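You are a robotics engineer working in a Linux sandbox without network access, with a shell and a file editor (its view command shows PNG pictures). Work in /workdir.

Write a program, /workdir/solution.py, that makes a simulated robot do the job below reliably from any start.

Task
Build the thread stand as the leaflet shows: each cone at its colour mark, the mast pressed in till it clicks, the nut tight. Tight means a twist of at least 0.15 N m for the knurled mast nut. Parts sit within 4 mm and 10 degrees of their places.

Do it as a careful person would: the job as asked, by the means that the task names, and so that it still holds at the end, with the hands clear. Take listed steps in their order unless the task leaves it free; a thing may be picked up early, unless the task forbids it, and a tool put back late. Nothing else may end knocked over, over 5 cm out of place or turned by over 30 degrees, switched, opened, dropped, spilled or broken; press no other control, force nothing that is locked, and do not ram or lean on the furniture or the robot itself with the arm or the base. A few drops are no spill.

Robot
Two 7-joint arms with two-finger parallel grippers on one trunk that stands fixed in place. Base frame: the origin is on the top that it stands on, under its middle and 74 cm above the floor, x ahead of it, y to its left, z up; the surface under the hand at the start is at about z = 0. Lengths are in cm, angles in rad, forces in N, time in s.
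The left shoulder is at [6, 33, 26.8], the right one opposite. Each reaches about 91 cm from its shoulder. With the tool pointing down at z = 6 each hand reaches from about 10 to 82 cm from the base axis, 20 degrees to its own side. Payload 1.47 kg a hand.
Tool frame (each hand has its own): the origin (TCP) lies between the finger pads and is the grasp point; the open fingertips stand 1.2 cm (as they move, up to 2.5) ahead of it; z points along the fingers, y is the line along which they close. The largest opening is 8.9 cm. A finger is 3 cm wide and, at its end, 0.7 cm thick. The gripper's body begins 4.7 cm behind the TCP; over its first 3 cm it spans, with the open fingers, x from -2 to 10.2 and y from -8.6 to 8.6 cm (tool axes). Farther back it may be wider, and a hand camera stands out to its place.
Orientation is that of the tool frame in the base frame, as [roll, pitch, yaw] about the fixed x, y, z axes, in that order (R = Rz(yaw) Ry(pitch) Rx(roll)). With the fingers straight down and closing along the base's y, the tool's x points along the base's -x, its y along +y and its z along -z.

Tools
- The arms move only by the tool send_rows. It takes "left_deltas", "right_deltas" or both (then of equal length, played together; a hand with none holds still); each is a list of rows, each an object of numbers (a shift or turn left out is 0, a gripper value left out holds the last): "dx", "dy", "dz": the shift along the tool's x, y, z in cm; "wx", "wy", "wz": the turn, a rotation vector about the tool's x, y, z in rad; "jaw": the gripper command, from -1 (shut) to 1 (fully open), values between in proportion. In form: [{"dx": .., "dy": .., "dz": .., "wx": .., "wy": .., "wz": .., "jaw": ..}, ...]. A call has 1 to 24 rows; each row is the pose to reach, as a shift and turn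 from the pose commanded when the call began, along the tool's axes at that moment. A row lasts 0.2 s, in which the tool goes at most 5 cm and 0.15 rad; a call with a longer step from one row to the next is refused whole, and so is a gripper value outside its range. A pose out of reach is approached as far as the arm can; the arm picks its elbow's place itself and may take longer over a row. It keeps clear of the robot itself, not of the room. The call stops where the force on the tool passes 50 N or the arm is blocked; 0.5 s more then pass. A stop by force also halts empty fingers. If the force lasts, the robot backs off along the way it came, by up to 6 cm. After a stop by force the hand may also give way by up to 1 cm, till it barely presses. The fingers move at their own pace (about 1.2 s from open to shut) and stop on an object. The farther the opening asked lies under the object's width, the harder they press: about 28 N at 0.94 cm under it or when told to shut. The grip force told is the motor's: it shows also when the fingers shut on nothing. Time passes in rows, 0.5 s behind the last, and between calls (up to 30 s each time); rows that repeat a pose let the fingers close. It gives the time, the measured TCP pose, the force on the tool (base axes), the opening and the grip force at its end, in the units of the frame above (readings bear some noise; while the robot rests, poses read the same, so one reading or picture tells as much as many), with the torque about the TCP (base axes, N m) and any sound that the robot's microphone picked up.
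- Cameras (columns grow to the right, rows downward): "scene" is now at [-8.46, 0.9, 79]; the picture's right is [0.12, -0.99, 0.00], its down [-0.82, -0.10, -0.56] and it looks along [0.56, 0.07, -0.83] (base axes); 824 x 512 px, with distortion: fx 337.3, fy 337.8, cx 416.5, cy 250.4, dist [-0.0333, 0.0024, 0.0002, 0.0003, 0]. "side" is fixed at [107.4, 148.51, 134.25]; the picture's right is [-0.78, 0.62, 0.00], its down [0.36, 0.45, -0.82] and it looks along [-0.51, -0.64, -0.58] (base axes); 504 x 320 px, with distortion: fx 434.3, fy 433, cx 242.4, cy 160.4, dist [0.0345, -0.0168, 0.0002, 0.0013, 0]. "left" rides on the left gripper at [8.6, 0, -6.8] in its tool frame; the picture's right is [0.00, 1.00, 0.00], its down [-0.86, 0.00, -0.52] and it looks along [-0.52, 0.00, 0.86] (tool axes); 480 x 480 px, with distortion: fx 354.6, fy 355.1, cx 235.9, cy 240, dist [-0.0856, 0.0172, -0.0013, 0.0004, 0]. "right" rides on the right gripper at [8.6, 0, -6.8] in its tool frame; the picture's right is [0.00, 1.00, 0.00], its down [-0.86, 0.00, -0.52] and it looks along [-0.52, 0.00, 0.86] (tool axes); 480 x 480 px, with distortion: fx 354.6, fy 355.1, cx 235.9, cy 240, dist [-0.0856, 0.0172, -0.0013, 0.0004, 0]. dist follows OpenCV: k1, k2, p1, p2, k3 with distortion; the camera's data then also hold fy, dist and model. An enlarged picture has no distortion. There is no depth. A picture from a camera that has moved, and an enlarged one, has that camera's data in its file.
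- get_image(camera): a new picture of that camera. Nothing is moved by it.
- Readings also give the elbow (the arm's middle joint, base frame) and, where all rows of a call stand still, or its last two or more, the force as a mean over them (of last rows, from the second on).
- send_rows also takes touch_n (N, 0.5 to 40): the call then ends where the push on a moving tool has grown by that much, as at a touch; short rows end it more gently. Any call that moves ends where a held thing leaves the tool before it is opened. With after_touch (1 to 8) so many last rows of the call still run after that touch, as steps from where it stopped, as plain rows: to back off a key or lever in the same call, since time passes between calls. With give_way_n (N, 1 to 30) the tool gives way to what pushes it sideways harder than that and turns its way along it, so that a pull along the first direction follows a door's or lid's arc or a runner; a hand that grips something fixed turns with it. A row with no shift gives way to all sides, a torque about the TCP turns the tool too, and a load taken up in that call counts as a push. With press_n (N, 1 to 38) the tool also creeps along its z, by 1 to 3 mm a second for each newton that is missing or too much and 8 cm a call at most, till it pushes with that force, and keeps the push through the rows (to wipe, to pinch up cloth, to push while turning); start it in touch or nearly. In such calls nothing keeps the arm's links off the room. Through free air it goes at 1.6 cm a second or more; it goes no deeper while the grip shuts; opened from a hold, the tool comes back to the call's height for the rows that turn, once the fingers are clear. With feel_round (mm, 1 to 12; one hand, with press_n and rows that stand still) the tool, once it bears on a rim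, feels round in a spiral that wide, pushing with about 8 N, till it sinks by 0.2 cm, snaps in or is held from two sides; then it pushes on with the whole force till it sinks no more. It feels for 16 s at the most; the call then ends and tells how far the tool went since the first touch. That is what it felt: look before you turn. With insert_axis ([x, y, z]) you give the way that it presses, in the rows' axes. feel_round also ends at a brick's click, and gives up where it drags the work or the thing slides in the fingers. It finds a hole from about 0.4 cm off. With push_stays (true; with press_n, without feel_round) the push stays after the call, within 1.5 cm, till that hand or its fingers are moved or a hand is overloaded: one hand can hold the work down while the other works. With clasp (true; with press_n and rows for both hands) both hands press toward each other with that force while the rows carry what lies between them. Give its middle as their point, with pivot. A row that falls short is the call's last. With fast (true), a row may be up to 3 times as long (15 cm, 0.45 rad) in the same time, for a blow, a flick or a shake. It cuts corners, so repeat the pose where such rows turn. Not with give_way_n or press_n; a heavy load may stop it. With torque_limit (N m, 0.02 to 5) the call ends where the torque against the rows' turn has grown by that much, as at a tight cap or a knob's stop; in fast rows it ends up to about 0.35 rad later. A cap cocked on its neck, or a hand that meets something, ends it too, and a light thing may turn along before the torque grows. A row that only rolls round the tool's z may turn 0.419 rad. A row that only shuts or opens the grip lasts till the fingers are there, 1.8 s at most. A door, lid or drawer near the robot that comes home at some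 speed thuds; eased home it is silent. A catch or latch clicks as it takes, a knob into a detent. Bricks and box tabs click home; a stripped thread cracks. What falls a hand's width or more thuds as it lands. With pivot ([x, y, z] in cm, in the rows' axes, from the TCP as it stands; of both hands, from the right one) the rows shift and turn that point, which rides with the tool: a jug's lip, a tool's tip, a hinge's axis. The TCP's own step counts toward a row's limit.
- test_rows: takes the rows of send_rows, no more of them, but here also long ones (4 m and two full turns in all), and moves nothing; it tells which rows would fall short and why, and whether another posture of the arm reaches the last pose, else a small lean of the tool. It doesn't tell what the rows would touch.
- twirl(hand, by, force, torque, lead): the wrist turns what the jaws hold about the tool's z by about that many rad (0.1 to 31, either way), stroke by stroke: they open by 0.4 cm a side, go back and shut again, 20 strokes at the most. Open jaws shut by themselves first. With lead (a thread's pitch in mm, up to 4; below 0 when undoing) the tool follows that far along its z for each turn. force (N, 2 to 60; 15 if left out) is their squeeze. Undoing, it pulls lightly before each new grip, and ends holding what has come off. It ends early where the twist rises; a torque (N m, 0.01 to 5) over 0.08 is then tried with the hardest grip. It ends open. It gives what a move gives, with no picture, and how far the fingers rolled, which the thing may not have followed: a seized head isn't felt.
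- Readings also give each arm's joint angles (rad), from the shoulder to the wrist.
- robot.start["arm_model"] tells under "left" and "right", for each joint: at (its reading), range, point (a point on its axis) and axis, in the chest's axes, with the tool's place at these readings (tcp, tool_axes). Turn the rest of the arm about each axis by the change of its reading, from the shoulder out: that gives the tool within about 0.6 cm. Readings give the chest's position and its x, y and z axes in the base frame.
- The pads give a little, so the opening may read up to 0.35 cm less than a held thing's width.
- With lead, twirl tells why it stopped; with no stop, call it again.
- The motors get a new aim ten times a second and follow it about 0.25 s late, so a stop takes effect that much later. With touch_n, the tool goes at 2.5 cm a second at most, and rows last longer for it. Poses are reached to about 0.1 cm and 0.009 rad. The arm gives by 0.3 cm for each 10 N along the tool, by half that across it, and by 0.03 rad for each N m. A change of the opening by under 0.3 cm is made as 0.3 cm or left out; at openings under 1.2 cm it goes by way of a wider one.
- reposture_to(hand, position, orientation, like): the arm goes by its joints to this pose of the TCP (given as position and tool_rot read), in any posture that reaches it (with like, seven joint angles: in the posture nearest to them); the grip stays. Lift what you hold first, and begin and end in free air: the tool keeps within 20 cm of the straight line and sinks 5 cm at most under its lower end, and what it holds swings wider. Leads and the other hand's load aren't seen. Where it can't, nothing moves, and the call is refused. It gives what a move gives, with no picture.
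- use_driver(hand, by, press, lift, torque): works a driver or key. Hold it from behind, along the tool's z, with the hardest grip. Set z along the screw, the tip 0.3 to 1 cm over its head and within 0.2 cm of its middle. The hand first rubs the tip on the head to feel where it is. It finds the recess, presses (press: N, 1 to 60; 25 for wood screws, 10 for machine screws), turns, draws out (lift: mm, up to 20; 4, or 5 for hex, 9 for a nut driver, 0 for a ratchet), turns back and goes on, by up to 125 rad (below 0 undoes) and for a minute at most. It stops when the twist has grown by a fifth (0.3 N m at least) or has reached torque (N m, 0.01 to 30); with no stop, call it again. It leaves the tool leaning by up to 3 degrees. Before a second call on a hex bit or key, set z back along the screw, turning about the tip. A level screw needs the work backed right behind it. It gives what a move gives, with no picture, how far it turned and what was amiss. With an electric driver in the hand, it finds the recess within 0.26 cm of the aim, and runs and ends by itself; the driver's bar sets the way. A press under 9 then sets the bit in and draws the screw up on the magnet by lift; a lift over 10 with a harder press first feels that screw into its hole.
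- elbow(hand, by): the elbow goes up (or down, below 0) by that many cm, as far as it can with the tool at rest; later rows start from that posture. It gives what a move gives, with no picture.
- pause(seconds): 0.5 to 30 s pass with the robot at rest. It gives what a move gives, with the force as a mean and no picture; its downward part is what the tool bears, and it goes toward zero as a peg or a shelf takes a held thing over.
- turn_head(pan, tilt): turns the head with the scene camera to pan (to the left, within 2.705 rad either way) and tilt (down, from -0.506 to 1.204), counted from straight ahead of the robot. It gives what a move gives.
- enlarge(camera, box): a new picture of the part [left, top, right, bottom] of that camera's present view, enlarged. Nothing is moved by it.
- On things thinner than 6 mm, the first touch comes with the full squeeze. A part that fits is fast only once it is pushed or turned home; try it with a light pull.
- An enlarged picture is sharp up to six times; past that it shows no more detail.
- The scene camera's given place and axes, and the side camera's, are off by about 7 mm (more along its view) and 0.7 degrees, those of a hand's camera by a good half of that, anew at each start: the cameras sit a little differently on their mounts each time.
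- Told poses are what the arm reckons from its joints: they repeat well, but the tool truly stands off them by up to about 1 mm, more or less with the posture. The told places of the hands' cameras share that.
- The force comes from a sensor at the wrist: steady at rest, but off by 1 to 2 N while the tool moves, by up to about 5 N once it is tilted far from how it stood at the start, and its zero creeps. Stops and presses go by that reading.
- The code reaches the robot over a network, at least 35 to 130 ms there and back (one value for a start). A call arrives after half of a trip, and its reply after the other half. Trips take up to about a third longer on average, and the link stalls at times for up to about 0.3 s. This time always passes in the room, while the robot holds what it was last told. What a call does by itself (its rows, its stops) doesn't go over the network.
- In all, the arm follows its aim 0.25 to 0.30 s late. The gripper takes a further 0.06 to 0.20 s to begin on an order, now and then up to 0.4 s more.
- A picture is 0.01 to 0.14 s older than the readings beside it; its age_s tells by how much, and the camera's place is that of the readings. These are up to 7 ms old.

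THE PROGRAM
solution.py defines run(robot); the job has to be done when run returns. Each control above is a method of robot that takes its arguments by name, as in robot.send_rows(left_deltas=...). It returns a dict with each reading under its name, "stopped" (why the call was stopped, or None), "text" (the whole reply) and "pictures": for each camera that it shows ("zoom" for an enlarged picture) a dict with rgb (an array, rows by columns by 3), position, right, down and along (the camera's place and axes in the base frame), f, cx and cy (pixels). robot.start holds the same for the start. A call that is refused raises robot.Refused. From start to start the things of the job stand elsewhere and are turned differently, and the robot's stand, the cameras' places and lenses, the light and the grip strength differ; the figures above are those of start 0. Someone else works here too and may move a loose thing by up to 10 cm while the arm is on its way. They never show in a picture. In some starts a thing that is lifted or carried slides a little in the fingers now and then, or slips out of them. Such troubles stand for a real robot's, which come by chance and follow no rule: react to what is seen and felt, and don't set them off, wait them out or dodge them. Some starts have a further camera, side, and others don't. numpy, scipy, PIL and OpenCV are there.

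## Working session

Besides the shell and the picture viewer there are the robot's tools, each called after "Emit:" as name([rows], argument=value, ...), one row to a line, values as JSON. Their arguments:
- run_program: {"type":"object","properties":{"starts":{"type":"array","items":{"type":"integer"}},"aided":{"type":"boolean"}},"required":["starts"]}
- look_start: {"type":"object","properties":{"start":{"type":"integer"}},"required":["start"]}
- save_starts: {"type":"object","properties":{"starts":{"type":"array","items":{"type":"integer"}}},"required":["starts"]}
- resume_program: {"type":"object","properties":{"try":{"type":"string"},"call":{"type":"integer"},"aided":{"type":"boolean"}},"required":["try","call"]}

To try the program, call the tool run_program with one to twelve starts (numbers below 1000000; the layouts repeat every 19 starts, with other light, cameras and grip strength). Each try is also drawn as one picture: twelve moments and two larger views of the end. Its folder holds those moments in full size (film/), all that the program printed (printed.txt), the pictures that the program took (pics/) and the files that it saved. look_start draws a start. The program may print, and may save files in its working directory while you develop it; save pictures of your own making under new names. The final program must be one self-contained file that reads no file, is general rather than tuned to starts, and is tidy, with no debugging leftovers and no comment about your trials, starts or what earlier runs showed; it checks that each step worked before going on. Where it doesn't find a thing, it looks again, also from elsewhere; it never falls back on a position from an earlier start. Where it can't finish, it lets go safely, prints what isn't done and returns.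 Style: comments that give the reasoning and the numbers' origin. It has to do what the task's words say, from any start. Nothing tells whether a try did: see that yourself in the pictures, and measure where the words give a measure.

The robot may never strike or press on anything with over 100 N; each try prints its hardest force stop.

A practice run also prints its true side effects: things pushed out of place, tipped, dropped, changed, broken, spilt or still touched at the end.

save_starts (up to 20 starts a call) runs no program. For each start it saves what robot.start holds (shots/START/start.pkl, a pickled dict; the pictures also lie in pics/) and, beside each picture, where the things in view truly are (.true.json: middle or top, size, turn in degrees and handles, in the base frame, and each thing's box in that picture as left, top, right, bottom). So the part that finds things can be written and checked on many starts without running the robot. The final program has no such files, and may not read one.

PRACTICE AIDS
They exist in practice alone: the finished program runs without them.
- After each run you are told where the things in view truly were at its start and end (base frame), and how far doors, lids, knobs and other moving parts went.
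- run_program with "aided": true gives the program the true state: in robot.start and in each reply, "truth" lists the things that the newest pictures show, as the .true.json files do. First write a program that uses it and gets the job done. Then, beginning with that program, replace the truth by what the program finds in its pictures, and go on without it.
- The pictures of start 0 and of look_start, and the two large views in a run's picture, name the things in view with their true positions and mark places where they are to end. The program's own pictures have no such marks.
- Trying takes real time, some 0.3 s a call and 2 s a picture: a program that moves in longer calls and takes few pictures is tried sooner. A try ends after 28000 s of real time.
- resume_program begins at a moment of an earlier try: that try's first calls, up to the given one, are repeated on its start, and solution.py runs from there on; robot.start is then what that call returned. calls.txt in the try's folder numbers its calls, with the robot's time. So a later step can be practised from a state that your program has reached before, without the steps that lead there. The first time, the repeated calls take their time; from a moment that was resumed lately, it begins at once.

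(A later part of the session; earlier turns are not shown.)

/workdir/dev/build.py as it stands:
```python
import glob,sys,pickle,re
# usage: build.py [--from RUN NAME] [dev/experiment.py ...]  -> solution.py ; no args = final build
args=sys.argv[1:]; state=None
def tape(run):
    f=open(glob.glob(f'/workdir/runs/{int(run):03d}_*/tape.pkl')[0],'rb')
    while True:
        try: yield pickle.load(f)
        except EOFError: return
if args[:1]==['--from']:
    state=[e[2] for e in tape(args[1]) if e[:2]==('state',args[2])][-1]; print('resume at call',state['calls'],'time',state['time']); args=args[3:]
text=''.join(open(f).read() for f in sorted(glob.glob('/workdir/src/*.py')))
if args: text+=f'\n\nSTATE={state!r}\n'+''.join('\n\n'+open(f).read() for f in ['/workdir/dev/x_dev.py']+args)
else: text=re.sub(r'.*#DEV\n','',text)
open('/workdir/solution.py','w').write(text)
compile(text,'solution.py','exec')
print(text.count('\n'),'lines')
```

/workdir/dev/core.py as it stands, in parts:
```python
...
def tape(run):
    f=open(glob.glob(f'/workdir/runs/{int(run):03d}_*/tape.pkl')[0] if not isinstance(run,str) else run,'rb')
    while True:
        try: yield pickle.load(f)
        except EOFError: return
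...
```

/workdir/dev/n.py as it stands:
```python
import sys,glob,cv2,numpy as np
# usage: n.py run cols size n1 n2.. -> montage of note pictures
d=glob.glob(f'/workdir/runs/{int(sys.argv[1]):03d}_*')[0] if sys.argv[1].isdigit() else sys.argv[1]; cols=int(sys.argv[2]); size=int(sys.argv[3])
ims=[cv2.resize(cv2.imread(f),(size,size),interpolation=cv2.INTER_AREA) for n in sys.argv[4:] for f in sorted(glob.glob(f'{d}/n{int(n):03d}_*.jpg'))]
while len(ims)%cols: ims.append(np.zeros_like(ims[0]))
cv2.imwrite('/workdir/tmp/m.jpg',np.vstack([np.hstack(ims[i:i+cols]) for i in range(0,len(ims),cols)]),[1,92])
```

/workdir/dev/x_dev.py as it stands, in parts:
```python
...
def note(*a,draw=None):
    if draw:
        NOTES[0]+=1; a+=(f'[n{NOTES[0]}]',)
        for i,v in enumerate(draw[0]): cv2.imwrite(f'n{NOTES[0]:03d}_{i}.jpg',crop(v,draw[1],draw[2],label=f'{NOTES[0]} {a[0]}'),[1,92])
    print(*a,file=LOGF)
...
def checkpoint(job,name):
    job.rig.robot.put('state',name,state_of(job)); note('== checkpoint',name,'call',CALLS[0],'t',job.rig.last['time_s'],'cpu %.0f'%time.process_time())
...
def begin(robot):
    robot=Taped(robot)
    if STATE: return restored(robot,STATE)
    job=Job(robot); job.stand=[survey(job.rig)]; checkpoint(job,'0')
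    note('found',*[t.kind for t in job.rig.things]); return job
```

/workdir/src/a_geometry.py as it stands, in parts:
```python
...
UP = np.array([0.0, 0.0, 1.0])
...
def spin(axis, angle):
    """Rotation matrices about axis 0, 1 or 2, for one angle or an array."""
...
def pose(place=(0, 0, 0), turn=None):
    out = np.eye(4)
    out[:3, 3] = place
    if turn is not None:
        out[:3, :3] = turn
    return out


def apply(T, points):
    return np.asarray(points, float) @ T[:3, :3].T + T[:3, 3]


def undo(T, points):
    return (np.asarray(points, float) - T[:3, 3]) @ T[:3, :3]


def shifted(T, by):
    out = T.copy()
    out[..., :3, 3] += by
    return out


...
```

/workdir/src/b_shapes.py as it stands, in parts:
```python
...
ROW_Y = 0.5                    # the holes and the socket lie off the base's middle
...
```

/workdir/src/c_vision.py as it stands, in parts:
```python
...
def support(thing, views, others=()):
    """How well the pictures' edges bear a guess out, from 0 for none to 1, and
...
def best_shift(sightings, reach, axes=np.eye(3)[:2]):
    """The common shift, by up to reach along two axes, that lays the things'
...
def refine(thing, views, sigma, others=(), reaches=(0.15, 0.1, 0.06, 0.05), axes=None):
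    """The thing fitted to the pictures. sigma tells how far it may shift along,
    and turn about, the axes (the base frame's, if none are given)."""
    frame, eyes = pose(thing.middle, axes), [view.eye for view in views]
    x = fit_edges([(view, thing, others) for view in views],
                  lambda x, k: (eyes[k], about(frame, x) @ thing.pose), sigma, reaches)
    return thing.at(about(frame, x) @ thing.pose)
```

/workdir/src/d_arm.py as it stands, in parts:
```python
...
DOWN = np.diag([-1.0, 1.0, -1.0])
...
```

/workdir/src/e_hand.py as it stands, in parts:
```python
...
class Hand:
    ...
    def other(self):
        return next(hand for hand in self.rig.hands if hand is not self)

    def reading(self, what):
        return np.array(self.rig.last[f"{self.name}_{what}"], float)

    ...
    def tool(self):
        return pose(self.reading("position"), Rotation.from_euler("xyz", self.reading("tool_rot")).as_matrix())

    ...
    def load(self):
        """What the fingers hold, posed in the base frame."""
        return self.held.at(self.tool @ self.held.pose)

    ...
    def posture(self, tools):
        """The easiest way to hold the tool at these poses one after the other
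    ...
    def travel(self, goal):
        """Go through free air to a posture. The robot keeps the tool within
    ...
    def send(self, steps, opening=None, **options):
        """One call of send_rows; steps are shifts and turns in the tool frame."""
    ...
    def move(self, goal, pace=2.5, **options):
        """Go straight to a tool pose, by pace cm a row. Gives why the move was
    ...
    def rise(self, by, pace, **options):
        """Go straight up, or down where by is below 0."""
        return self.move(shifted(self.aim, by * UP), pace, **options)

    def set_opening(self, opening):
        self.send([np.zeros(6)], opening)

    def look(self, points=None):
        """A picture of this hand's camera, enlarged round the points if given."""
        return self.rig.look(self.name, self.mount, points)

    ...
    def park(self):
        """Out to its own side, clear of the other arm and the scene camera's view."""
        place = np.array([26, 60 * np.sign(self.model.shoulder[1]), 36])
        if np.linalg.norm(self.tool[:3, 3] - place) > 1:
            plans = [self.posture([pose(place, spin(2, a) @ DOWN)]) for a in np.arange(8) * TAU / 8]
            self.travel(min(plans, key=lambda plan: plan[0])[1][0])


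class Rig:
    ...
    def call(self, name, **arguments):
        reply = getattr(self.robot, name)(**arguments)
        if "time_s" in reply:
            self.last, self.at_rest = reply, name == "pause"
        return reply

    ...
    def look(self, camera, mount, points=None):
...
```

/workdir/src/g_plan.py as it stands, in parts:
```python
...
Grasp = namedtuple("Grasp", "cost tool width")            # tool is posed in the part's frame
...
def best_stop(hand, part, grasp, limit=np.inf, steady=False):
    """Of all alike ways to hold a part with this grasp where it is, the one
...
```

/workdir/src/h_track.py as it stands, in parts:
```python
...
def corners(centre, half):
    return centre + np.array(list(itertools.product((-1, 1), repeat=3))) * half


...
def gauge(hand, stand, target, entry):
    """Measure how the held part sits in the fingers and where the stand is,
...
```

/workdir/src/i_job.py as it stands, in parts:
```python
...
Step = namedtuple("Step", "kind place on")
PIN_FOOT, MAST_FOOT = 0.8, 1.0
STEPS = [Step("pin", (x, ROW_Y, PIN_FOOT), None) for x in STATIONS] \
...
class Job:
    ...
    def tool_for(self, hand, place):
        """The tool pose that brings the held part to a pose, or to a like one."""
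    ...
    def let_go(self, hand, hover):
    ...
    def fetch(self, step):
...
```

```bash
cd /workdir; sed -n '/plan red/,/checkpoint 13/p;/plan mast/,$p' runs/013_start0/log.txt | cut -c1-250; grep after runs/013_start0/log.txt | cut -c1-200; ls runs/013_start0/n*.jpg | tail -8
```

```text
plan red left cost 0.5 direct [0.   0.   6.21 0.   3.14 0.  ]
   #431 688.0s l send_ 1 [0. 0. 0.]  p [56.85  9.97 14.76] F [-2.1  0.4  1.6] w 4.56 0.0 
spot red [35.73 46.97  5.3 ] [ 0.06 -0.11 -0.  ] sup 0.89 col 0.56 [n1]
   #435 693.0s l send_ 1 [-0.07  0.1   0.  ]  p [35.7  47.   18.72] F [-0.1  0.  -0.4] w 4.56 0.0 
   #436 698.2s l send_ 23 [-0.   0.  11.3] {'touch_n': 6} p [35.71 46.96  7.44] F [-0.4 -0.2 -0.5] w 4.56 0.2 
   #437 699.4s l send_ 1 [0. 0. 0.]  p [35.7  46.96  7.43] F [-0.3  0.  -0.4] w 3.72 23.7 
grip 3.72 for 3.72 off [-0.3  -0.12  0.16]
   #438 701.2s l send_ 6 [ 0. -0. -2.]  p [35.72 46.93  9.47] F [-0.3  0.2 -0.9] w 3.72 23.4 
   #439 703.3s l send_ 7 [ 0.  -0.  -9.3]  p [35.68 46.98 18.74] F [-0.1  0.2 -0.6] w 3.72 23.7 
gauge load [-0.29  0.26 -0.15] [ 0.18 -0.09  0.  ] base [ 0.58 -0.88 -0.71] 0.10 lean [-0.45  0.59] scene [-0.18  0.52  2.46] sup [0.82 0.95 0.94 0.14 0.58 0.18 0.66 0.74 0.95 0.69 0.7  0.31] [n2]
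   #444 709.3s l send_ 2 [0.13 0.07 1.65]  p [36.52 14.99 17.15] F [ 0.  -0.1 -0.7] w 3.72 24.0 
gauge load [ 0.04 -0.1   0.13] [-0.03 -0.   -0.  ] base [-0.12  0.05 -0.11] -0.00 lean [ 0.09 -0.36] scene [-0.1   0.46  2.62] sup [0.8  0.95 0.93 0.12 0.58 0.05 0.67 0.73 0.95 0.67 0.51 0.15] [n3]
   #448 712.5s l send_ 3 [-0.07 -0.03  0.86]  p [36.38 14.95 16.21] F [-0.1  0.2 -0.8] w 3.72 23.5 
   miss mm [ 0.36  0.13 -0.  ]
   #449 715.1s l send_ 10 [-0. -0.  1.] {'touch_n': 3} p [36.39 14.98 15.18] F [ 0.   0.  -0.9] w 3.72 23.8 
   foot [-10.99   0.57   9.05] [ 0.   0.  -0.9]
   #450 719.9s l send_ 21 [-0.07  0.01  6.14] {'touch_n': 5} p [36.39 14.94  9.07] F [-0.2  0.2 -0.6] w 3.72 23.7 
   foot [-10.99   0.53   2.94] [-0.2  0.2 -0.6]
   #451 722.4s l send_ 11 [-0.  -0.   0.8] {'touch_n': 3} p [36.44 14.91  8.61] F [ 0.1  0.1 -0.1] w 3.72 24.1 stopped in row 10 (left hand): TOUCH
   foot [-10.93   0.51   2.48] [ 0.1  0.1 -0.1]
   #452 723.6s l send_ 1 [0. 0. 0.]  p [36.44 14.91  8.61] F [ 0.   0.1 -0.3] w 4.71 0.1 
   #453 725.3s l send_ 5 [ 0.    0.01 -2.  ]  p [36.37 14.93 10.64] F [-0.2  0.1 -0.4] w 4.71 0.0 
   #454 727.1s l send_ 6 [ 0.02  0.02 -8.12]  p [36.4  14.93 18.75] F [-0.2  0.1 -0.3] w 4.71 0.1 
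after [-10.98   0.46   2.41] [0. 0. 1.] (0.8323795062923457, 0.9282700421940928) [([-10.99, 0.5, 6.59], 0, [2.4, 10.6])] [n4]
== checkpoint 13 call 457 t 728.3 cpu 4
plan mast left cost 2.1 direct [ 0.    1.43 13.32  1.58 -1.58  0.91]
   #539 855.8s l send_ 1 [0. 0. 0.]  p [58.09 11.49 18.7 ] F [-0.2  0.  -0.5] w 2.64 0.1 
spot mast [51.79 44.68  2.95] [ 0.03  0.12 -0.02] sup 0.89 col 1.00 [n17]
   #544 861.0s l send_ 1 [ 0.1   0.04 -0.04]  p [51.65 48.48 15.35] F [1.  0.1 0.5] w 2.64 0.1 
   #545 866.1s l send_ 22 [ 5.46 -0.31  9.53] {'touch_n': 6} p [51.66 48.6   4.36] F [1.3 0.4 0.7] w 2.64 0.1 
   #546 867.3s l send_ 1 [0. 0. 0.]  p [51.67 48.59  4.37] F [1.3 0.1 1. ] w 1.8 27.4 
grip 1.8 for 1.8 off [ 0.15  0.13 -0.24]
   #547 868.9s l send_ 5 [-0.99  0.06 -1.74]  p [51.69 48.56  6.41] F [ 1.2  0.  -0.1] w 1.8 27.8 
   #548 870.8s l send_ 6 [-4.46  0.25 -7.79]  p [51.67 48.52 15.45] F [ 1.1  0.  -0.4] w 1.8 28.4 
gauge load [-1.54  0.62  2.27] [ 0.94  0.13 -0.09] base [-0.4   0.59  0.02] -0.07 lean [0. 0.] scene [1.61 0.29 0.72] sup [0.81 0.88 0.84 0.17 0.87 0.37 0.92 0.37] [n18]
   #554 879.9s l send_ 8 [-6.64 -0.11  3.78]  p [46.94 11.79 18.13] F [-2.8 -0.8 -0.4] w 1.8 27.9 
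gauge load [-0.25 -0.04  0.06] [ 0.04 -0.24 -0.06] base [ 0.45  0.13 -0.46] 0.04 lean [0. 0.] scene [-0.   -0.04  2.43] sup [0.84 0.86 0.9  0.12 0.75 0.73 0.9  0.31] [n19]
   #558 883.4s l send_ 3 [-0.72  0.04  0.41]  p [47.01 11.75 17.39] F [-3.  -1.  -0.6] w 1.8 27.4 
   miss mm [-0.18  0.82 -0.  ]
   #559 884.2s l send_ 1 [ 0.05 -0.02  0.09]  p [46.93 11.85 17.34] F [-3.  -0.8 -0.5] w 1.8 27.9 
   miss mm [ 0.58 -0.45]
   #560 889.6s l send_ 24 [-2.02 -0.02  1.17] {'touch_n': 4} p [46.99 11.88 15.05] F [-2.8 -1.1 -0.7] w 1.8 27.8 
   #561 892.3s l send_ 12 [-1.01 -0.01  0.58] {'touch_n': 4} p [47.03 11.85 14.37] F [-2.8 -0.8  0.8] w 1.8 28.2 stopped in row 10 (left hand): TOUCH
   foot [0.03 0.55 0.84] [-2.8 -0.8  0.8]
== checkpoint mast_in call 561 t 892.3 cpu 13
   #562 894.5s l send_ 8 [0. 0. 0.] {'press_n': 5, 'insert_axis': [-0.8660786498022345, -0.007629064147952684, 0.49984954710088997]} p [47.01 11.79 14.36] F [-3.1 -0.6  3.1] w 1.8 28.2 
   foot [0.03 0.56 0.84] [-3.1 -0.6  3.1]
   #563 896.8s l send_ 8 [0. 0. 0.] {'press_n': 10, 'insert_axis': [-0.8660786498022345, -0.007629064147952684, 0.49984954710088997]} p [47.05 11.74 14.34] F [-4.6 -0.6 10.2] w 1.8 27.9 
   foot [0.03 0.55 0.83] [-4.6 -0.6 10.2]
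   #564 899.0s l send_ 8 [0. 0. 0.] {'press_n': 15, 'insert_axis': [-0.8660786498022345, -0.007629064147952684, 0.49984954710088997]} p [47.02 11.74 14.33] F [-4.4 -0.7 14.2] w 1.8 28.4 
   foot [0.06 0.58 0.82] [-4.4 -0.7 14.2]
   #565 901.2s l send_ 8 [0. 0. 0.] {'press_n': 20, 'insert_axis': [-0.8660786498022345, -0.007629064147952684, 0.49984954710088997]} p [47.06 11.72 14.32] F [-5.8 -0.7 19. ] w 1.8 27.9 
   aim reset [-1.06  1.14 -0.82] [0.65 6.67 2.39]
   foot [0.07 0.56 0.81] [-5.8 -0.7 19. ]
gauge load [-0.32  0.02  0.31] [ 0.23 -0.06  0.09] base [ 0.24  0.05 -0.38] 0.01 lean [0. 0.] scene [-0.07 -0.16  3.03] sup [0.83 0.77 0.9  0.12 0.68 0.7  0.9  0.29] [n20]
   foot [-0.    0.56  0.8 ] [-5.8 -0.6 19. ]
after [-10.98   0.46   2.41] [0. 0. 1.] (0.8323795062923457, 0.9282700421940928) [([-10.99, 0.5, 6.59], 0, [2.4, 10.6])] [n4]
after [-4.63  0.53  2.46] [-0.01 -0.01  1.  ] (0.8689844414803255, 0.890295358649789) [([-4.74, 0.45, 6.56], 0, [2.4, 10.6])] [n8]
after [4.8  0.51 2.48] [-0.02 -0.    1.  ] (0.8283134048142449, 0.8865546218487395) [([4.7, 0.41, 6.58], 0, [2.4, 10.6])] [n12]
after [10.98  0.48  2.45] [ 0. -0.  1.] (0.8585738801971027, 0.9535864978902954) [] [n16]
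runs/013_start0/n016_1.jpg
runs/013_start0/n017_0.jpg
runs/013_start0/n018_0.jpg
runs/013_start0/n018_1.jpg
runs/013_start0/n019_0.jpg
runs/013_start0/n019_1.jpg
runs/013_start0/n020_0.jpg
runs/013_start0/n020_1.jpg
```

```bash
cd /workdir; python3 dev/n.py 13 3 440 17 19 20 16; python3 - <<'E'
exec(open('/workdir/dev/core.py').read())
L=[e for e in tape(13) if e[0]=='send_rows']
for e in L[-5:]: print([l for l in e[2]['text'].split('\n') if not l.startswith(('left','right','chest','head'))], [k for k in e[2] if not k.startswith(('left','right','chest','head'))])
E
```

```text
['time_s: 892.3', "stopped in row 10 (left hand): the force on the tool changed by as much as was asked; the commanded pose now lies on the row's line, as far along as the tool got"] ['stopped', 'text', 'time_s', 'stopped in row 10 (left hand)', 'truth', 'pictures']
['time_s: 894.5'] ['stopped', 'text', 'time_s', 'truth', 'pictures']
['time_s: 896.8'] ['stopped', 'text', 'time_s', 'truth', 'pictures']
['time_s: 899.0'] ['stopped', 'text', 'time_s', 'truth', 'pictures']
['time_s: 901.2'] ['stopped', 'text', 'time_s', 'truth', 'pictures']
```

View /workdir/tmp/m.jpg

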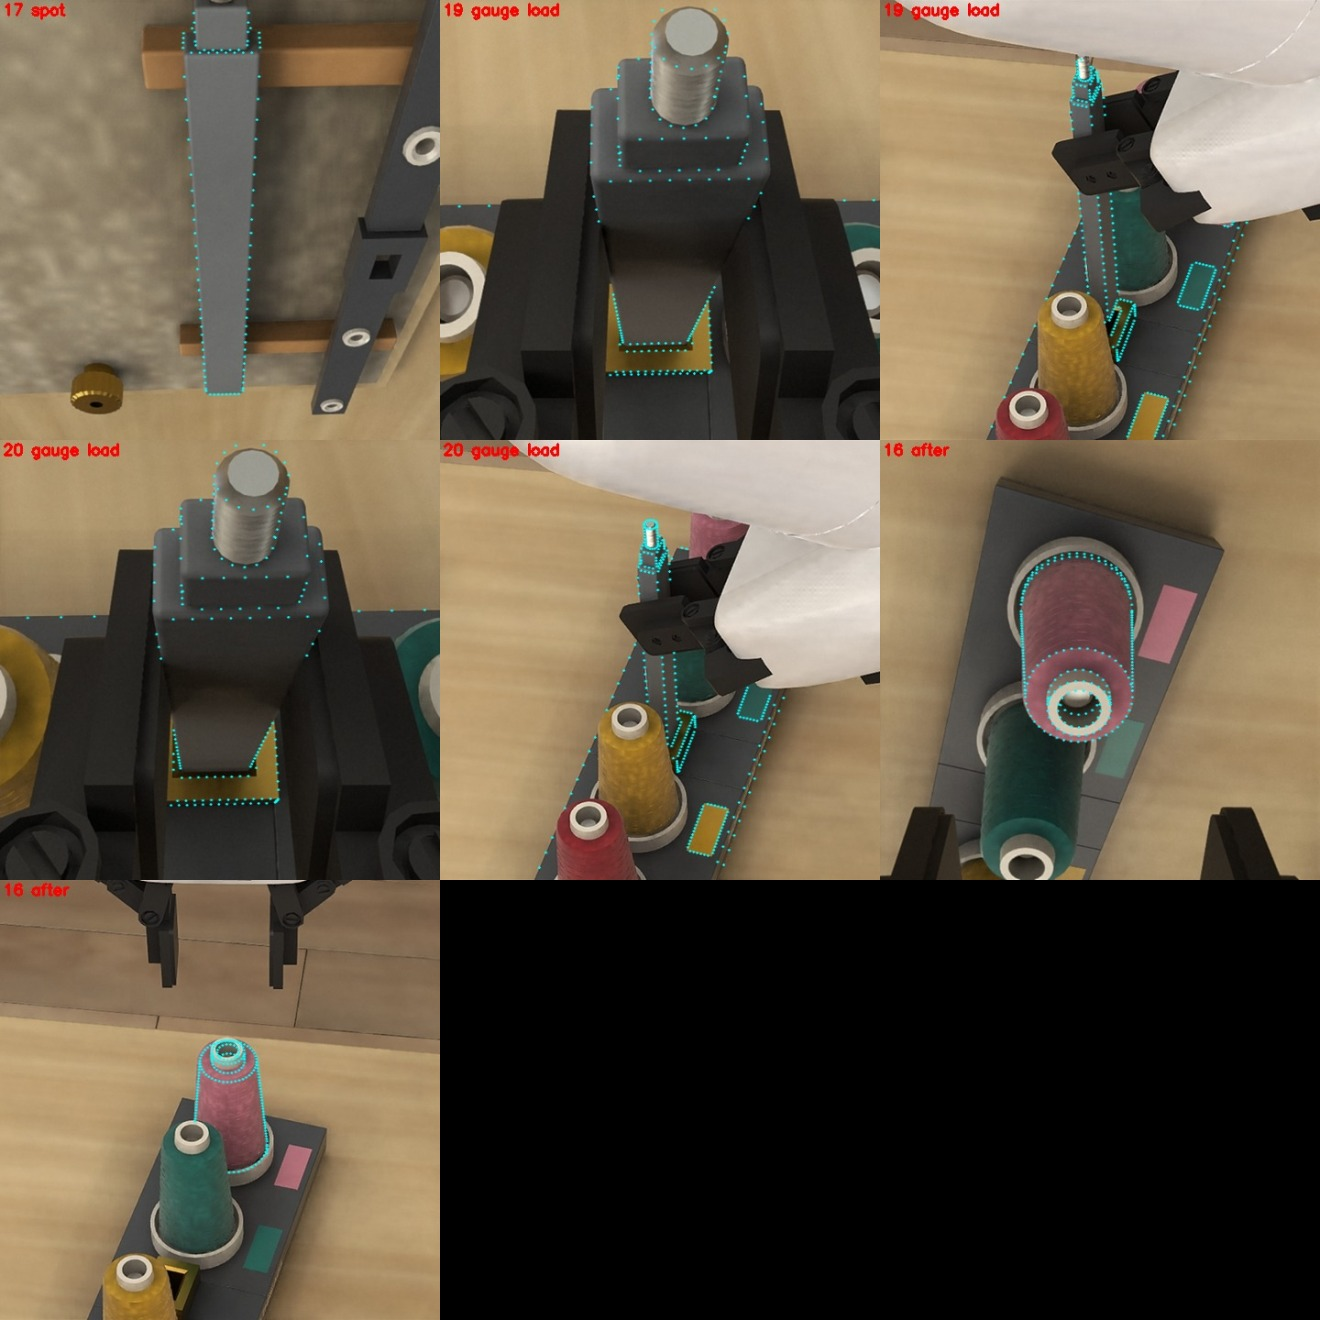

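```bash
cd /workdir
cat > dev/x_e3.py <<'E'
def run(robot):
    job=begin(robot); rig=job.rig; base=job.stand[0]; hand=rig.hands[0]
    mast=job.let_go(hand,shifted(hand.aim,9*UP)); job.stand.append(mast)
    mast.pose=base.pose@pose((0,ROW_Y,0.82))
    opts=[(best_stop(h,mast,Grasp(0,pose((0,0,14.45),spin(2,a)@DOWN),w)),h,w) for h in rig.hands for a,w in ((0,1.0),(np.pi/2,1.8))]
    stop,hand,w=min([o for o in opts if o[0]],key=lambda o:o[0].cost)
    hand.other.park(); hand.set_opening(w+1.2)
    hand.travel(hand.posture([stop.tool,shifted(stop.tool,10*UP)])[1][-1])
    hand.move(stop.tool,0.4,touch_n=4)
    hand.set_opening(0); rig.call('pause',seconds=0.6); f0=hand.reading('wrist_force')
    for i in range(22):
        f=hand.reading('wrist_force')-f0
        if f[2]>40 or 'click' in rig.last['text']: break
        hand.move(shifted(hand.aim,[0.012*f[0],0.012*f[1],-0.1])) if 0 else rig.call('send_rows',**{hand.name+'_deltas':[dict(zip(('dx','dy','dz'),(np.array([0.012*f[0],0.012*f[1],-0.12])@hand.aim[:3,:3]).tolist()))]})
    for i in range(12):
        f=hand.reading('wrist_force')-f0
        if f[2]<3: break
        rig.call('send_rows',**{hand.name+'_deltas':[dict(zip(('dx','dy','dz'),(np.array([0.012*f[0],0.012*f[1],min(0.03*f[2],0.3)])@hand.aim[:3,:3]).tolist()))]})
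    hand.set_opening(w+1.2); hand.aim=hand.tool; hand.rise(10,1.0)
    v=[hand.look(corners(apply(mast.pose,(0,0,15)),5)),rig.look('scene',rig.scene_mount,corners(mast.middle,10))]; oth=[t for t in job.stand if t is not mast]
    mast.pose=shifted(mast.pose,best_shift([(v[0],mast,oth)],0.7,np.array([UP,hand.tool[:3,1]]))[0])
    seen=refine(mast,v[:1],[.1,.1,.3,.01,.01,0.01],oth); note('after',undo(base.pose,seen.pose[:3,3]),seen.axis,support(seen,v[:1],oth),draw=(v,[seen],oth))
    checkpoint(job,'17')
E
python3 dev/build.py --from 13 mast_in dev/x_e1.py dev/x_e3.py
```

```text
resume at call 561 time 892.3
1737 lines
```

Emit:
resume_program(try="013_start0", call=561, aided=true)

```text
start 0: the program ran to its end; ended at 948 s after 47 calls; force stops 0; side effects: none; picture: runs/014_start0/film.png
truly, at the start (base frame, cm): thread stand base middle [47.2, 12.7, 1.8], turned -9.0 degrees; spool pin middle [38.5, -28.2, 5.7], turned 96.0 degrees; white cone saucer middle [62.5, -27.7, 1.8], turned 79.0 degrees; black cone holder middle [43.5, -14.5, 2.9], turned 65.0 degrees; red thread cone middle [35.7, 46.9, 5.3], turned 92.0 degrees; spool pin middle [37.8, -21.9, 5.7], turned 96.0 degrees; white cone saucer middle [58.5, -7.8, 1.8], turned 28.0 degrees; black cone holder middle [41.5, -35.0, 1.1], turned -178.0 degrees; yellow thread cone middle [36.1, 37.9, 5.3], turned 153.0 degrees; spool pin middle [37.2, -15.5, 5.7], turned 96.0 degrees; white cone saucer middle [51.4, -22.1, 1.8], turned 84.0 degrees; black cone holder middle [42.4, -25.4, 2.9], turned 68.0 degrees; teal thread cone middle [38.7, 53.4, 5.3], turned -105.0 degrees; spool pin middle [36.5, -9.1, 5.7], turned 96.0 degrees; white cone saucer middle [59.2, -18.4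, 1.8], turned 33.0 degrees; black cone holder middle [30.5, -24.0, 1.1], turned -57.0 degrees
truly, at the end (base frame, cm): thread stand base middle [47.2, 12.7, 1.8], turned -9.0 degrees; spool pin middle [36.4, 14.9, 5.3], turned 155.0 degrees; white cone saucer middle [42.6, 13.9, 2.7], turned 144.0 degrees; black cone holder middle [36.4, 14.9, 4.1], turned 100.0 degrees; red thread cone middle [36.4, 14.9, 6.5], turned 52.0 degrees; spool pin middle [42.6, 13.9, 5.3], turned 141.0 degrees; white cone saucer middle [36.4, 14.9, 2.7], turned 63.0 degrees; black cone holder middle [42.6, 14.0, 4.1], turned 77.0 degrees; yellow thread cone middle [42.6, 13.9, 6.5], turned 129.0 degrees; spool pin middle [51.9, 12.5, 5.3], turned 144.0 degrees; white cone saucer middle [58.1, 11.5, 2.7], turned 119.0 degrees; black cone holder middle [51.9, 12.5, 4.1], turned 119.0 degrees; teal thread cone middle [51.9, 12.4, 6.5], turned -159.0 degrees; spool pin middle [58.1, 11.5, 5.3], turned 111.0 degrees; white cone saucer middle [51.9, 12.4, 2.7], turned 70.0 degrees; black cone holder middle [58.2, 11.4, 4.1], turned 57.0 degrees
```

```bash
cd /workdir; cat runs/014_start0/log.txt | cut -c1-220; cat runs/014_start0/printed.txt | tail
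```

```text
   #562 893.3s l send_ 1 [0. 0. 0.]  p [47.01 11.87 14.37] F [-2.7 -0.8  0.3] w 2.85 0.0 
   #563 895.0s l send_ 5 [ 1.73  0.01 -1.01]  p [47.02 11.81 16.38] F [-2.8 -0.9  0.3] w 2.85 0.0 
   #564 896.6s l send_ 5 [ 6.05  0.05 -3.52]  p [46.94 11.8  23.36] F [-3.  -0.9  0.3] w 2.85 0.1 
   aim reset [-1.52  0.57 -0.91] [-2.16  3.92 -2.08]
   #567 902.5s r send_ 1 [0. 0. 0.]  p [ 25.97 -59.96  35.96] F [-0.2 -0.4  0. ] w 2.16 0.0 
   aim reset [ 1.15  1.31 -0.35] [ 0.28 -0.27  0.56]
   #570 913.0s r send_ 24 [-0.11 -0.12  9.26] {'touch_n': 4} p [47.2  13.44 15.91] F [-0.3 -0.5  0. ] w 2.16 0.1 
   aim reset [-1.13 -1.78 -0.03] [ 0.26 -0.25  0.52]
   #571 914.0s r send_ 2 [0.1  0.17 0.78] {'touch_n': 4} p [47.29 13.21 15.19] F [-0.2 -0.2  0.2] w 2.16 0.1 
   #572 915.4s r send_ 1 [0. 0. 0.]  p [47.27 13.19 15.1 ] F [-0.2  0.   0. ] w 0.99 27.9 
   #574 917.4s r send_ 1 [-0.    0.    0.12]  p [47.28 13.19 15.1 ] F [-0.4 -0.5  2. ] w 0.99 28.1 
   #575 918.2s r send_ 1 [-0.    0.    0.12]  p [47.29 13.21 15.1 ] F [-0.6 -0.7  3.6] w 0.99 28.0 
   #576 919.1s r send_ 1 [-0.    0.01  0.12]  p [47.3  13.24 15.1 ] F [-1.  -1.   5.1] w 0.99 28.0 
   #577 919.9s r send_ 1 [-0.01  0.01  0.12]  p [47.31 13.26 15.11] F [-1.4 -0.8  7.3] w 0.99 27.4 
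   #578 920.7s r send_ 1 [-0.01  0.01  0.12]  p [47.3  13.27 15.1 ] F [-1.2 -1.   8.7] w 0.99 27.8 
   #579 921.6s r send_ 1 [-0.01  0.01  0.12]  p [47.3  13.28 15.1 ] F [-1.4 -1.3  9.9] w 0.99 28.1 
   #580 922.4s r send_ 1 [-0.01  0.02  0.12]  p [47.3 13.3 15.1] F [-1.6 -1.6 11.2] w 0.99 28.1 
   #581 923.2s r send_ 1 [-0.01  0.02  0.12]  p [47.3  13.32 15.1 ] F [-1.8 -2.  12.6] w 0.99 27.8 
   #582 924.1s r send_ 1 [-0.02  0.02  0.12]  p [47.31 13.3  15.1 ] F [-2.3 -1.7 13.9] w 0.99 28.5 
   #583 924.9s r send_ 1 [-0.02  0.02  0.12]  p [47.28 13.29 15.09] F [-2.  -1.7 14.8] w 0.99 28.2 
   #584 925.7s r send_ 1 [-0.02  0.02  0.12]  p [47.28 13.29 15.09] F [-2.3 -2.3 17.3] w 0.99 28.0 
   #585 926.5s r send_ 1 [-0.02  0.03  0.12]  p [47.29 13.31 15.09] F [-2.7 -2.7 18.8] w 0.99 27.6 
   #586 927.4s r send_ 1 [-0.02  0.03  0.12]  p [47.3  13.33 15.09] F [-2.9 -3.1 20.2] w 0.99 27.9 
   #587 928.2s r send_ 1 [-0.03  0.04  0.12]  p [47.27 13.3  15.08] F [-2.5 -2.3 21. ] w 0.99 27.3 
   #588 929.0s r send_ 1 [-0.02  0.03  0.12]  p [47.28 13.29 15.08] F [-2.3 -2.3 22.3] w 0.99 27.1 
   #589 929.9s r send_ 1 [-0.02  0.03  0.12]  p [47.3  13.29 15.07] F [-2.8 -2.9 24.7] w 0.99 27.9 
   #590 930.7s r send_ 1 [-0.03  0.04  0.12]  p [47.24 13.24 14.97] F [-3.3 -4.3 25.4] w 0.99 27.8  heard: snap
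   #591 931.5s r send_ 1 [-0.03  0.05  0.12]  p [47.23 13.23 14.96] F [-2.1 -3.3 26.2] w 0.99 28.4 
   #592 932.4s r send_ 1 [-0.02  0.04  0.12]  p [47.23 13.22 14.96] F [-2.3 -2.2 27.1] w 0.99 27.7 
   #593 933.2s r send_ 1 [-0.02  0.03  0.12]  p [47.23 13.22 14.95] F [-2.8 -2.7 28.5] w 0.99 28.2 
   #594 934.0s r send_ 1 [-0.03  0.03  0.12]  p [47.26 13.23 14.89] F [-2.  -2.7 29.3] w 0.99 28.0 
   #595 934.9s r send_ 1 [-0.02  0.03  0.12]  p [47.26 13.23 14.85] F [-2.3 -3.1 30.1] w 0.99 27.7 
   #596 935.7s r send_ 1 [-0.02  0.04 -0.3 ]  p [47.24 13.21 14.85] F [-0.6  0.1 25.8] w 0.99 28.3 
   #597 936.5s r send_ 1 [-0.01 -0.   -0.3 ]  p [47.24 13.21 14.85] F [ 0.7  0.6 21.6] w 0.99 27.9 
   #598 937.4s r send_ 1 [ 0.01 -0.01 -0.3 ]  p [47.24 13.21 14.85] F [ 2.5  2.8 17.2] w 0.99 28.4 
   #599 938.2s r send_ 1 [ 0.03 -0.04 -0.3 ]  p [47.23 13.2  14.85] F [ 4.5  4.9 12.7] w 0.99 27.9 
   #600 939.0s r send_ 1 [ 0.05 -0.07 -0.3 ]  p [47.24 13.2  14.85] F [4.3 5.6 8.9] w 0.99 28.2 
   #601 939.8s r send_ 1 [ 0.04 -0.08 -0.26]  p [47.24 13.2  14.85] F [3.3 4.4 5.7] w 0.99 27.8 
   #602 940.7s r send_ 1 [ 0.03 -0.06 -0.16]  p [47.24 13.21 14.85] F [2.9 3.  5.1] w 0.99 28.3 
   #603 941.5s r send_ 1 [ 0.03 -0.04 -0.15]  p [47.24 13.21 14.85] F [4.2 4.3 2.1] w 0.99 28.1 
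   #604 943.1s r send_ 1 [0. 0. 0.]  p [47.24 13.22 14.85] F [-0.1 -0.1  0.6] w 2.19 0.1 
   aim reset [-0.31  0.43  2.85] [10.46 14.73  0.48]
   #605 946.0s r send_ 11 [  0.15  -0.11 -10.  ]  p [47.15 13.06 24.51] F [-0.3 -0.5 -0.3] w 2.25 0.1 
   aim reset [-0.69  1.76  3.37] [-14.19 -13.     0.05]
after [-0.01  0.66  0.86] [-0.  0.  1.] (0.7284671638037352, 0.9090909090909091) [n1]
== checkpoint 17 call 608 t 947.2 cpu 1
```

```bash
cd /workdir
sed -i 's/PIN_FOOT, MAST_FOOT = 0.8, 1.0/PIN_FOOT, MAST_FOOT = 0.8, 0.7/' src/i_job.py
cat > dev/x_e3.py <<'E'
def run(robot):
    job=begin(robot); rig=job.rig; base=job.stand[0]; mast=job.stand[17]
    for h in rig.hands: h.aim=h.tool
    mast.pose=base.pose@pose(STEPS[16].place)
    top=lambda: apply(mast.pose,(0,0,18.85))
    at=lambda p: job.tool_for(hand,pose(p,mast.pose[:3,:3]))
    foot=lambda: note('   foot',undo(mast.pose,hand.load.pose[:3,3]),hand.reading('wrist_force'),hand.reading('torque'))
    def centre():
        hand.move(at(top()+0.35*UP),0.3)
        e=(top()-hand.load.pose[:3,3])*[1,1,0]; note('   miss mm',10*e)
        if abs(e).max()>0.06: hand.move(shifted(hand.aim,e.round(1))); note('   miss mm',10*(top()-hand.load.pose[:3,3])[:2])
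    step=STEPS[17]; hand,stop=job.fetch(step)
    hand.move(shifted(at(top()+1.5*UP),2.5*hand.tool[:3,1]))
    gauge(hand,job.stand,mast,top())
    hand.move(at(top()+1.2*UP),1.0)
    gauge(hand,job.stand,mast,top())
    centre()
    hand.rise(-3.2,0.08,touch_n=3); foot()
    for f in (4,8): hand.send([np.zeros(6)]*6,press_n=f); foot()
    hand.rise(0.5,0.2); foot()
    guide=job.let_go(hand,shifted(stop.hover,2*UP)); job.stand.append(guide); guide.pose=mast.pose@pose((0,0,16.5))
    v=[hand.look(corners(top(),3)),rig.look('scene',rig.scene_mount,corners(top(),5))]; note('after',draw=(v,[guide,mast],[]))
    checkpoint(job,'18')
    step=STEPS[18]; hand,stop=job.fetch(step)
    gauge(hand,job.stand,mast,top())
    hand.move(at(top()+1.2*UP),1.0)
    gauge(hand,job.stand,mast,top())
    centre(); checkpoint(job,'nut_over')
    hand.rise(-1.5,0.06,touch_n=2); foot()
    note(rig.last['text'])
    hand.send([np.zeros(6)]*6,press_n=4); foot()
    v=[hand.look(corners(top(),3)),rig.look('scene',rig.scene_mount,corners(top(),5))]; note('nut',draw=(v,[guide,mast,hand.load],[]))
    checkpoint(job,'nut_on')
E
python3 dev/build.py --from 14 17 dev/x_e1.py dev/x_e3.py
```

```text
resume at call 608 time 947.2
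1747 lines
```

Emit:
resume_program(try="014_start0", call=608)

```text
start 0: the program ran to its end; ended at 1026 s after 54 calls; force stops 0; side effects: cone nut is still touched; picture: runs/015_start0/film.png
truly, at the start (base frame, cm): thread stand base middle [47.2, 12.7, 1.8], turned -9.0 degrees; spool pin middle [38.5, -28.2, 5.7], turned 96.0 degrees; white cone saucer middle [62.5, -27.7, 1.8], turned 79.0 degrees; black cone holder middle [43.5, -14.5, 2.9], turned 65.0 degrees; red thread cone middle [35.7, 46.9, 5.3], turned 92.0 degrees; spool pin middle [37.8, -21.9, 5.7], turned 96.0 degrees; white cone saucer middle [58.5, -7.8, 1.8], turned 28.0 degrees; black cone holder middle [41.5, -35.0, 1.1], turned -178.0 degrees; yellow thread cone middle [36.1, 37.9, 5.3], turned 153.0 degrees; spool pin middle [37.2, -15.5, 5.7], turned 96.0 degrees; white cone saucer middle [51.4, -22.1, 1.8], turned 84.0 degrees; black cone holder middle [42.4, -25.4, 2.9], turned 68.0 degrees; teal thread cone middle [38.7, 53.4, 5.3], turned -105.0 degrees; spool pin middle [36.5, -9.1, 5.7], turned 96.0 degrees; white cone saucer middle [59.2, -18.4, 1.8], turned 33.0 degrees; black cone holder middle [30.5, -24.0, 1.1], turned -57.0 degrees
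truly, at the end (base frame, cm): thread stand base middle [47.2, 12.7, 1.8], turned -9.0 degrees; white cone saucer middle [42.6, 13.9, 2.7], turned 144.0 degrees; red thread cone middle [36.4, 14.9, 6.5], turned 52.0 degrees; spool pin middle [42.6, 13.9, 5.3], turned 141.0 degrees; white cone saucer middle [36.4, 14.9, 2.7], turned 63.0 degrees; yellow thread cone middle [42.6, 13.9, 6.5], turned 129.0 degrees; spool pin middle [51.9, 12.5, 5.3], turned 144.0 degrees; white cone saucer middle [58.1, 11.5, 2.7], turned 119.0 degrees; teal thread cone middle [51.9, 12.4, 6.5], turned -159.0 degrees; spool pin middle [58.1, 11.5, 5.3], turned 111.0 degrees; white cone saucer middle [51.9, 12.4, 2.7], turned 70.0 degrees; pink thread cone middle [58.1, 11.4, 6.5], turned 59.0 degrees; thread guide bar middle [47.3, 13.2, 17.8], turned -9.0 degrees; thread stand mast middle [47.3, 13.2, 10.2], turned 171.0 degrees; knurled mast nut middle [47.3, 13.3, 20.1], turned -52.0 degrees; thread stand leaflet middle [17.4, 3.6, 13.3], turned 86.0 degrees
```

```bash
cd /workdir; grep -v "^left_\|^right_\|^chest\|^head" runs/015_start0/log.txt | cut -c1-220; cat runs/015_start0/printed.txt | tail; python3 dev/n.py 15 4 400 1 2 3 4 5 7 8
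```

```text
plan guide left cost 1.2 direct [0.   0.   2.   0.   3.14 0.  ]
   #611 953.0s l send_ 1 [0. 0. 0.]  p [25.97 59.97 36.01] F [ 0.2 -0.1 -0.4] w 2.85 0.0 
spot guide [57.5  44.33  2.9 ] [ 0.04 -0.01 -0.  ] sup 0.88 col 0.93 [n1]
   #615 957.3s l send_ 1 [-0.01  0.04  0.  ]  p [57.48 44.33 14.98] F [ 0.  -0.2 -0.3] w 2.85 0.1 
   #616 962.4s l send_ 22 [-0.   -0.   10.58] {'touch_n': 6} p [57.48 44.31  4.36] F [ 0.  -0.2 -0.2] w 2.85 0.2 
   #617 963.6s l send_ 1 [0. 0. 0.]  p [57.47 44.3   4.36] F [-0.5 -0.4  0.6] w 2.19 25.4 
grip 2.19 for 2.2 off [-0.33 -0.27 -0.36]
   #618 965.4s l send_ 6 [ 0.  0. -2.]  p [57.53 44.3   6.43] F [ 0.1 -0.3 -1.2] w 2.19 25.0 
   #619 967.3s l send_ 6 [ 0.    0.   -8.58]  p [57.49 44.39 15.04] F [ 0.1 -0.2 -1.3] w 2.19 25.1 
   #621 971.0s l send_ 2 [0.   2.5  1.15]  p [46.92 10.86 22.95] F [ 0.3  0.1 -1.2] w 2.19 25.4 
gauge load [-0.68  0.81  0.32] [-0.13 -0.33  0.13] base [-0.34 -0.62  0.26] -0.04 lean [-0.18  0.11] scene [0.88 0.69 1.59] sup [0.74 0.55 0.91 0.07 0.6  0.69 0.83 0.53 0.92 0.33 0.66 0.41] [n2]
   #625 974.7s l send_ 3 [ 0.03 -2.54  0.27]  p [47.31 13.28 22.58] F [ 0.  -0.2 -1.2] w 2.19 25.4 
gauge load [ 0.06 -0.19 -0.07] [-0.01 -0.03  0.06] base [0.3  0.01 0.02] -0.10 lean [-0.28  0.71] scene [1.18 0.72 1.14] sup [0.76 0.55 0.9  0.24 0.   0.   0.87 0.51 0.91 0.34 0.79 0.54] [n3]
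   #629 978.4s l send_ 4 [ 0.29 -0.09  0.85]  p [47.62 13.33 21.75] F [ 0.2 -0.2 -1.3] w 2.19 25.1 
   miss mm [-0.31 -0.01 -0.  ]
   #630 983.4s l send_ 24 [ 0.02 -0.01  1.92] {'touch_n': 3} p [47.58 13.34 20.21] F [-0.6  0.  -0.2] w 2.19 25.1 stopped in row 22 (left hand): TOUCH
   foot [ 0.01  0.02 17.65] [-0.6  0.  -0.2] [-0.01  0.01 -0.03]
   #631 985.3s l send_ 6 [0. 0. 0.] {'press_n': 4} p [47.57 13.33 20.2 ] F [-1.9  0.4  2.6] w 2.19 25.1 
   foot [-0.    0.01 17.64] [-1.9  0.4  2.6] [ 0.    0.07 -0.03]
   #632 987.1s l send_ 6 [0. 0. 0.] {'press_n': 8} p [47.56 13.32 20.18] F [-4.7  1.4  7.5] w 2.19 24.8 
   foot [-0.02 -0.01 17.62] [-4.7  1.4  7.5] [ 0.01  0.15 -0.05]
   #633 988.3s l send_ 3 [-0.   0.  -0.5]  p [47.6  13.32 20.41] F [ 0.1 -0.2 -1.3] w 2.19 24.7 
   aim reset [0.13 0.15 3.  ] [ 5.73  1.85 -1.71]
   foot [ 0.03  0.   17.85] [ 0.1 -0.2 -1.3] [ 0.01  0.01 -0.02]
   #634 989.6s l send_ 1 [0. 0. 0.]  p [47.6  13.32 20.42] F [ 0.2 -0.3 -0.5] w 3.24 0.0 
   #635 991.1s l send_ 4 [-0.02 -0.   -2.  ]  p [47.62 13.36 22.48] F [ 0.4  0.  -0.3] w 3.24 0.0 
   #636 992.3s l send_ 3 [-0.03 -0.   -3.61]  p [47.61 13.42 26.07] F [ 0.2 -0.3 -0.3] w 3.24 0.0 
after [n4]
== checkpoint 18 call 639 t 993.5 cpu 4
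plan nut left cost 1.0 direct [0.   0.   2.79 0.   3.14 0.  ]
   #640 995.3s l send_ 1 [0. 0. 0.]  p [47.62 13.44 26.04] F [ 0.2 -0.2 -0.4] w 3.24 0.0 
spot nut [45.58 33.93  2.15] [ 0.02 -0.08  0.  ] sup 0.67 col 1.00 [n5]
   #644 1000.1s l send_ 1 [-0.02  0.08  0.  ]  p [45.62 33.9  15.34] F [ 0.2 -0.2 -0.2] w 3.24 0.1 
   #645 1005.3s l send_ 23 [ 0.   0.  11.3] {'touch_n': 6} p [45.62 33.94  3.99] F [ 0.1 -0.2 -0.4] w 3.24 0.0 
   #646 1006.8s l send_ 1 [0. 0. 0.]  p [45.63 33.93  3.99] F [ 0.3 -0.4 -0.3] w 2.52 25.6 
grip 2.52 for 2.56 off [ 0.5  -0.02  0.04]
   #647 1008.6s l send_ 6 [-0. -0. -2.]  p [45.56 33.97  5.97] F [ 0.3  0.  -1.2] w 2.52 24.9 
   #648 1010.6s l send_ 7 [-0.  -0.  -9.3]  p [45.57 33.96 15.37] F [ 0.3  0.1 -1.2] w 2.52 25.3 
gauge load [ 0.48  0.01 -0.13] [-0.35  0.72 -0.  ] base [-0.42  0.61  0.42] 0.02 lean [ 0.05 -0.04] scene [1.34 0.07 0.64] sup [0.58 0.74 0.96 0.26 0.21 0.19 0.45 0.67 0.92 0.37 0.69 0.45] [n6]
   #653 1016.1s l send_ 3 [ 0.2  -0.25  2.46]  p [47.57 13.5  23.38] F [ 0.2 -0.2 -0.8] w 2.52 25.2 
gauge load [-0.5  -0.06  0.29] [-0.02  0.16 -0.  ] base [-0.15  0.09  0.1 ] 0.03 lean [ 0.07 -0.18] scene [ 1.01 -0.13  1.05] sup [0.58 0.73 0.81 0.25 0.16 0.14 0.4  0.67 0.92 0.39 0.68 0.45] [n7]
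   #657 1019.8s l send_ 3 [-0.03  0.07  0.79]  p [47.48 13.37 22.6 ] F [ 0.3  0.  -0.9] w 2.52 25.2 
   miss mm [-0.11 -0.2  -0.  ]
== checkpoint nut_over call 657 t 1019.8 cpu 7
   #658 1022.3s l send_ 24 [0.04 0.   1.38] {'touch_n': 2} p [47.47 13.32 22.22] F [-0.3 -0.5 -0.2] w 2.52 25.1 stopped in row 10 (left hand): TOUCH
   foot [ 0.01 -0.03 18.79] [-0.3 -0.5 -0.2] [-0.02  0.01 -0.02]
time_s: 1022.3
left joints allow a turn about the tool's z of: [3.316, -2.618]
stopped in row 10 (left hand): the force on the tool changed by as much as was asked; the commanded pose now lies on the row's line, as far along as the tool got
   #659 1024.1s l send_ 6 [0. 0. 0.] {'press_n': 4} p [47.46 13.28 22.17] F [-1.7 -1.   3.6] w 2.52 25.1 
   foot [ 0.01 -0.08 18.74] [-1.7 -1.   3.6] [-0.05  0.04 -0.02]
nut [n8]
== checkpoint nut_on call 662 t 1025.3 cpu 7
```

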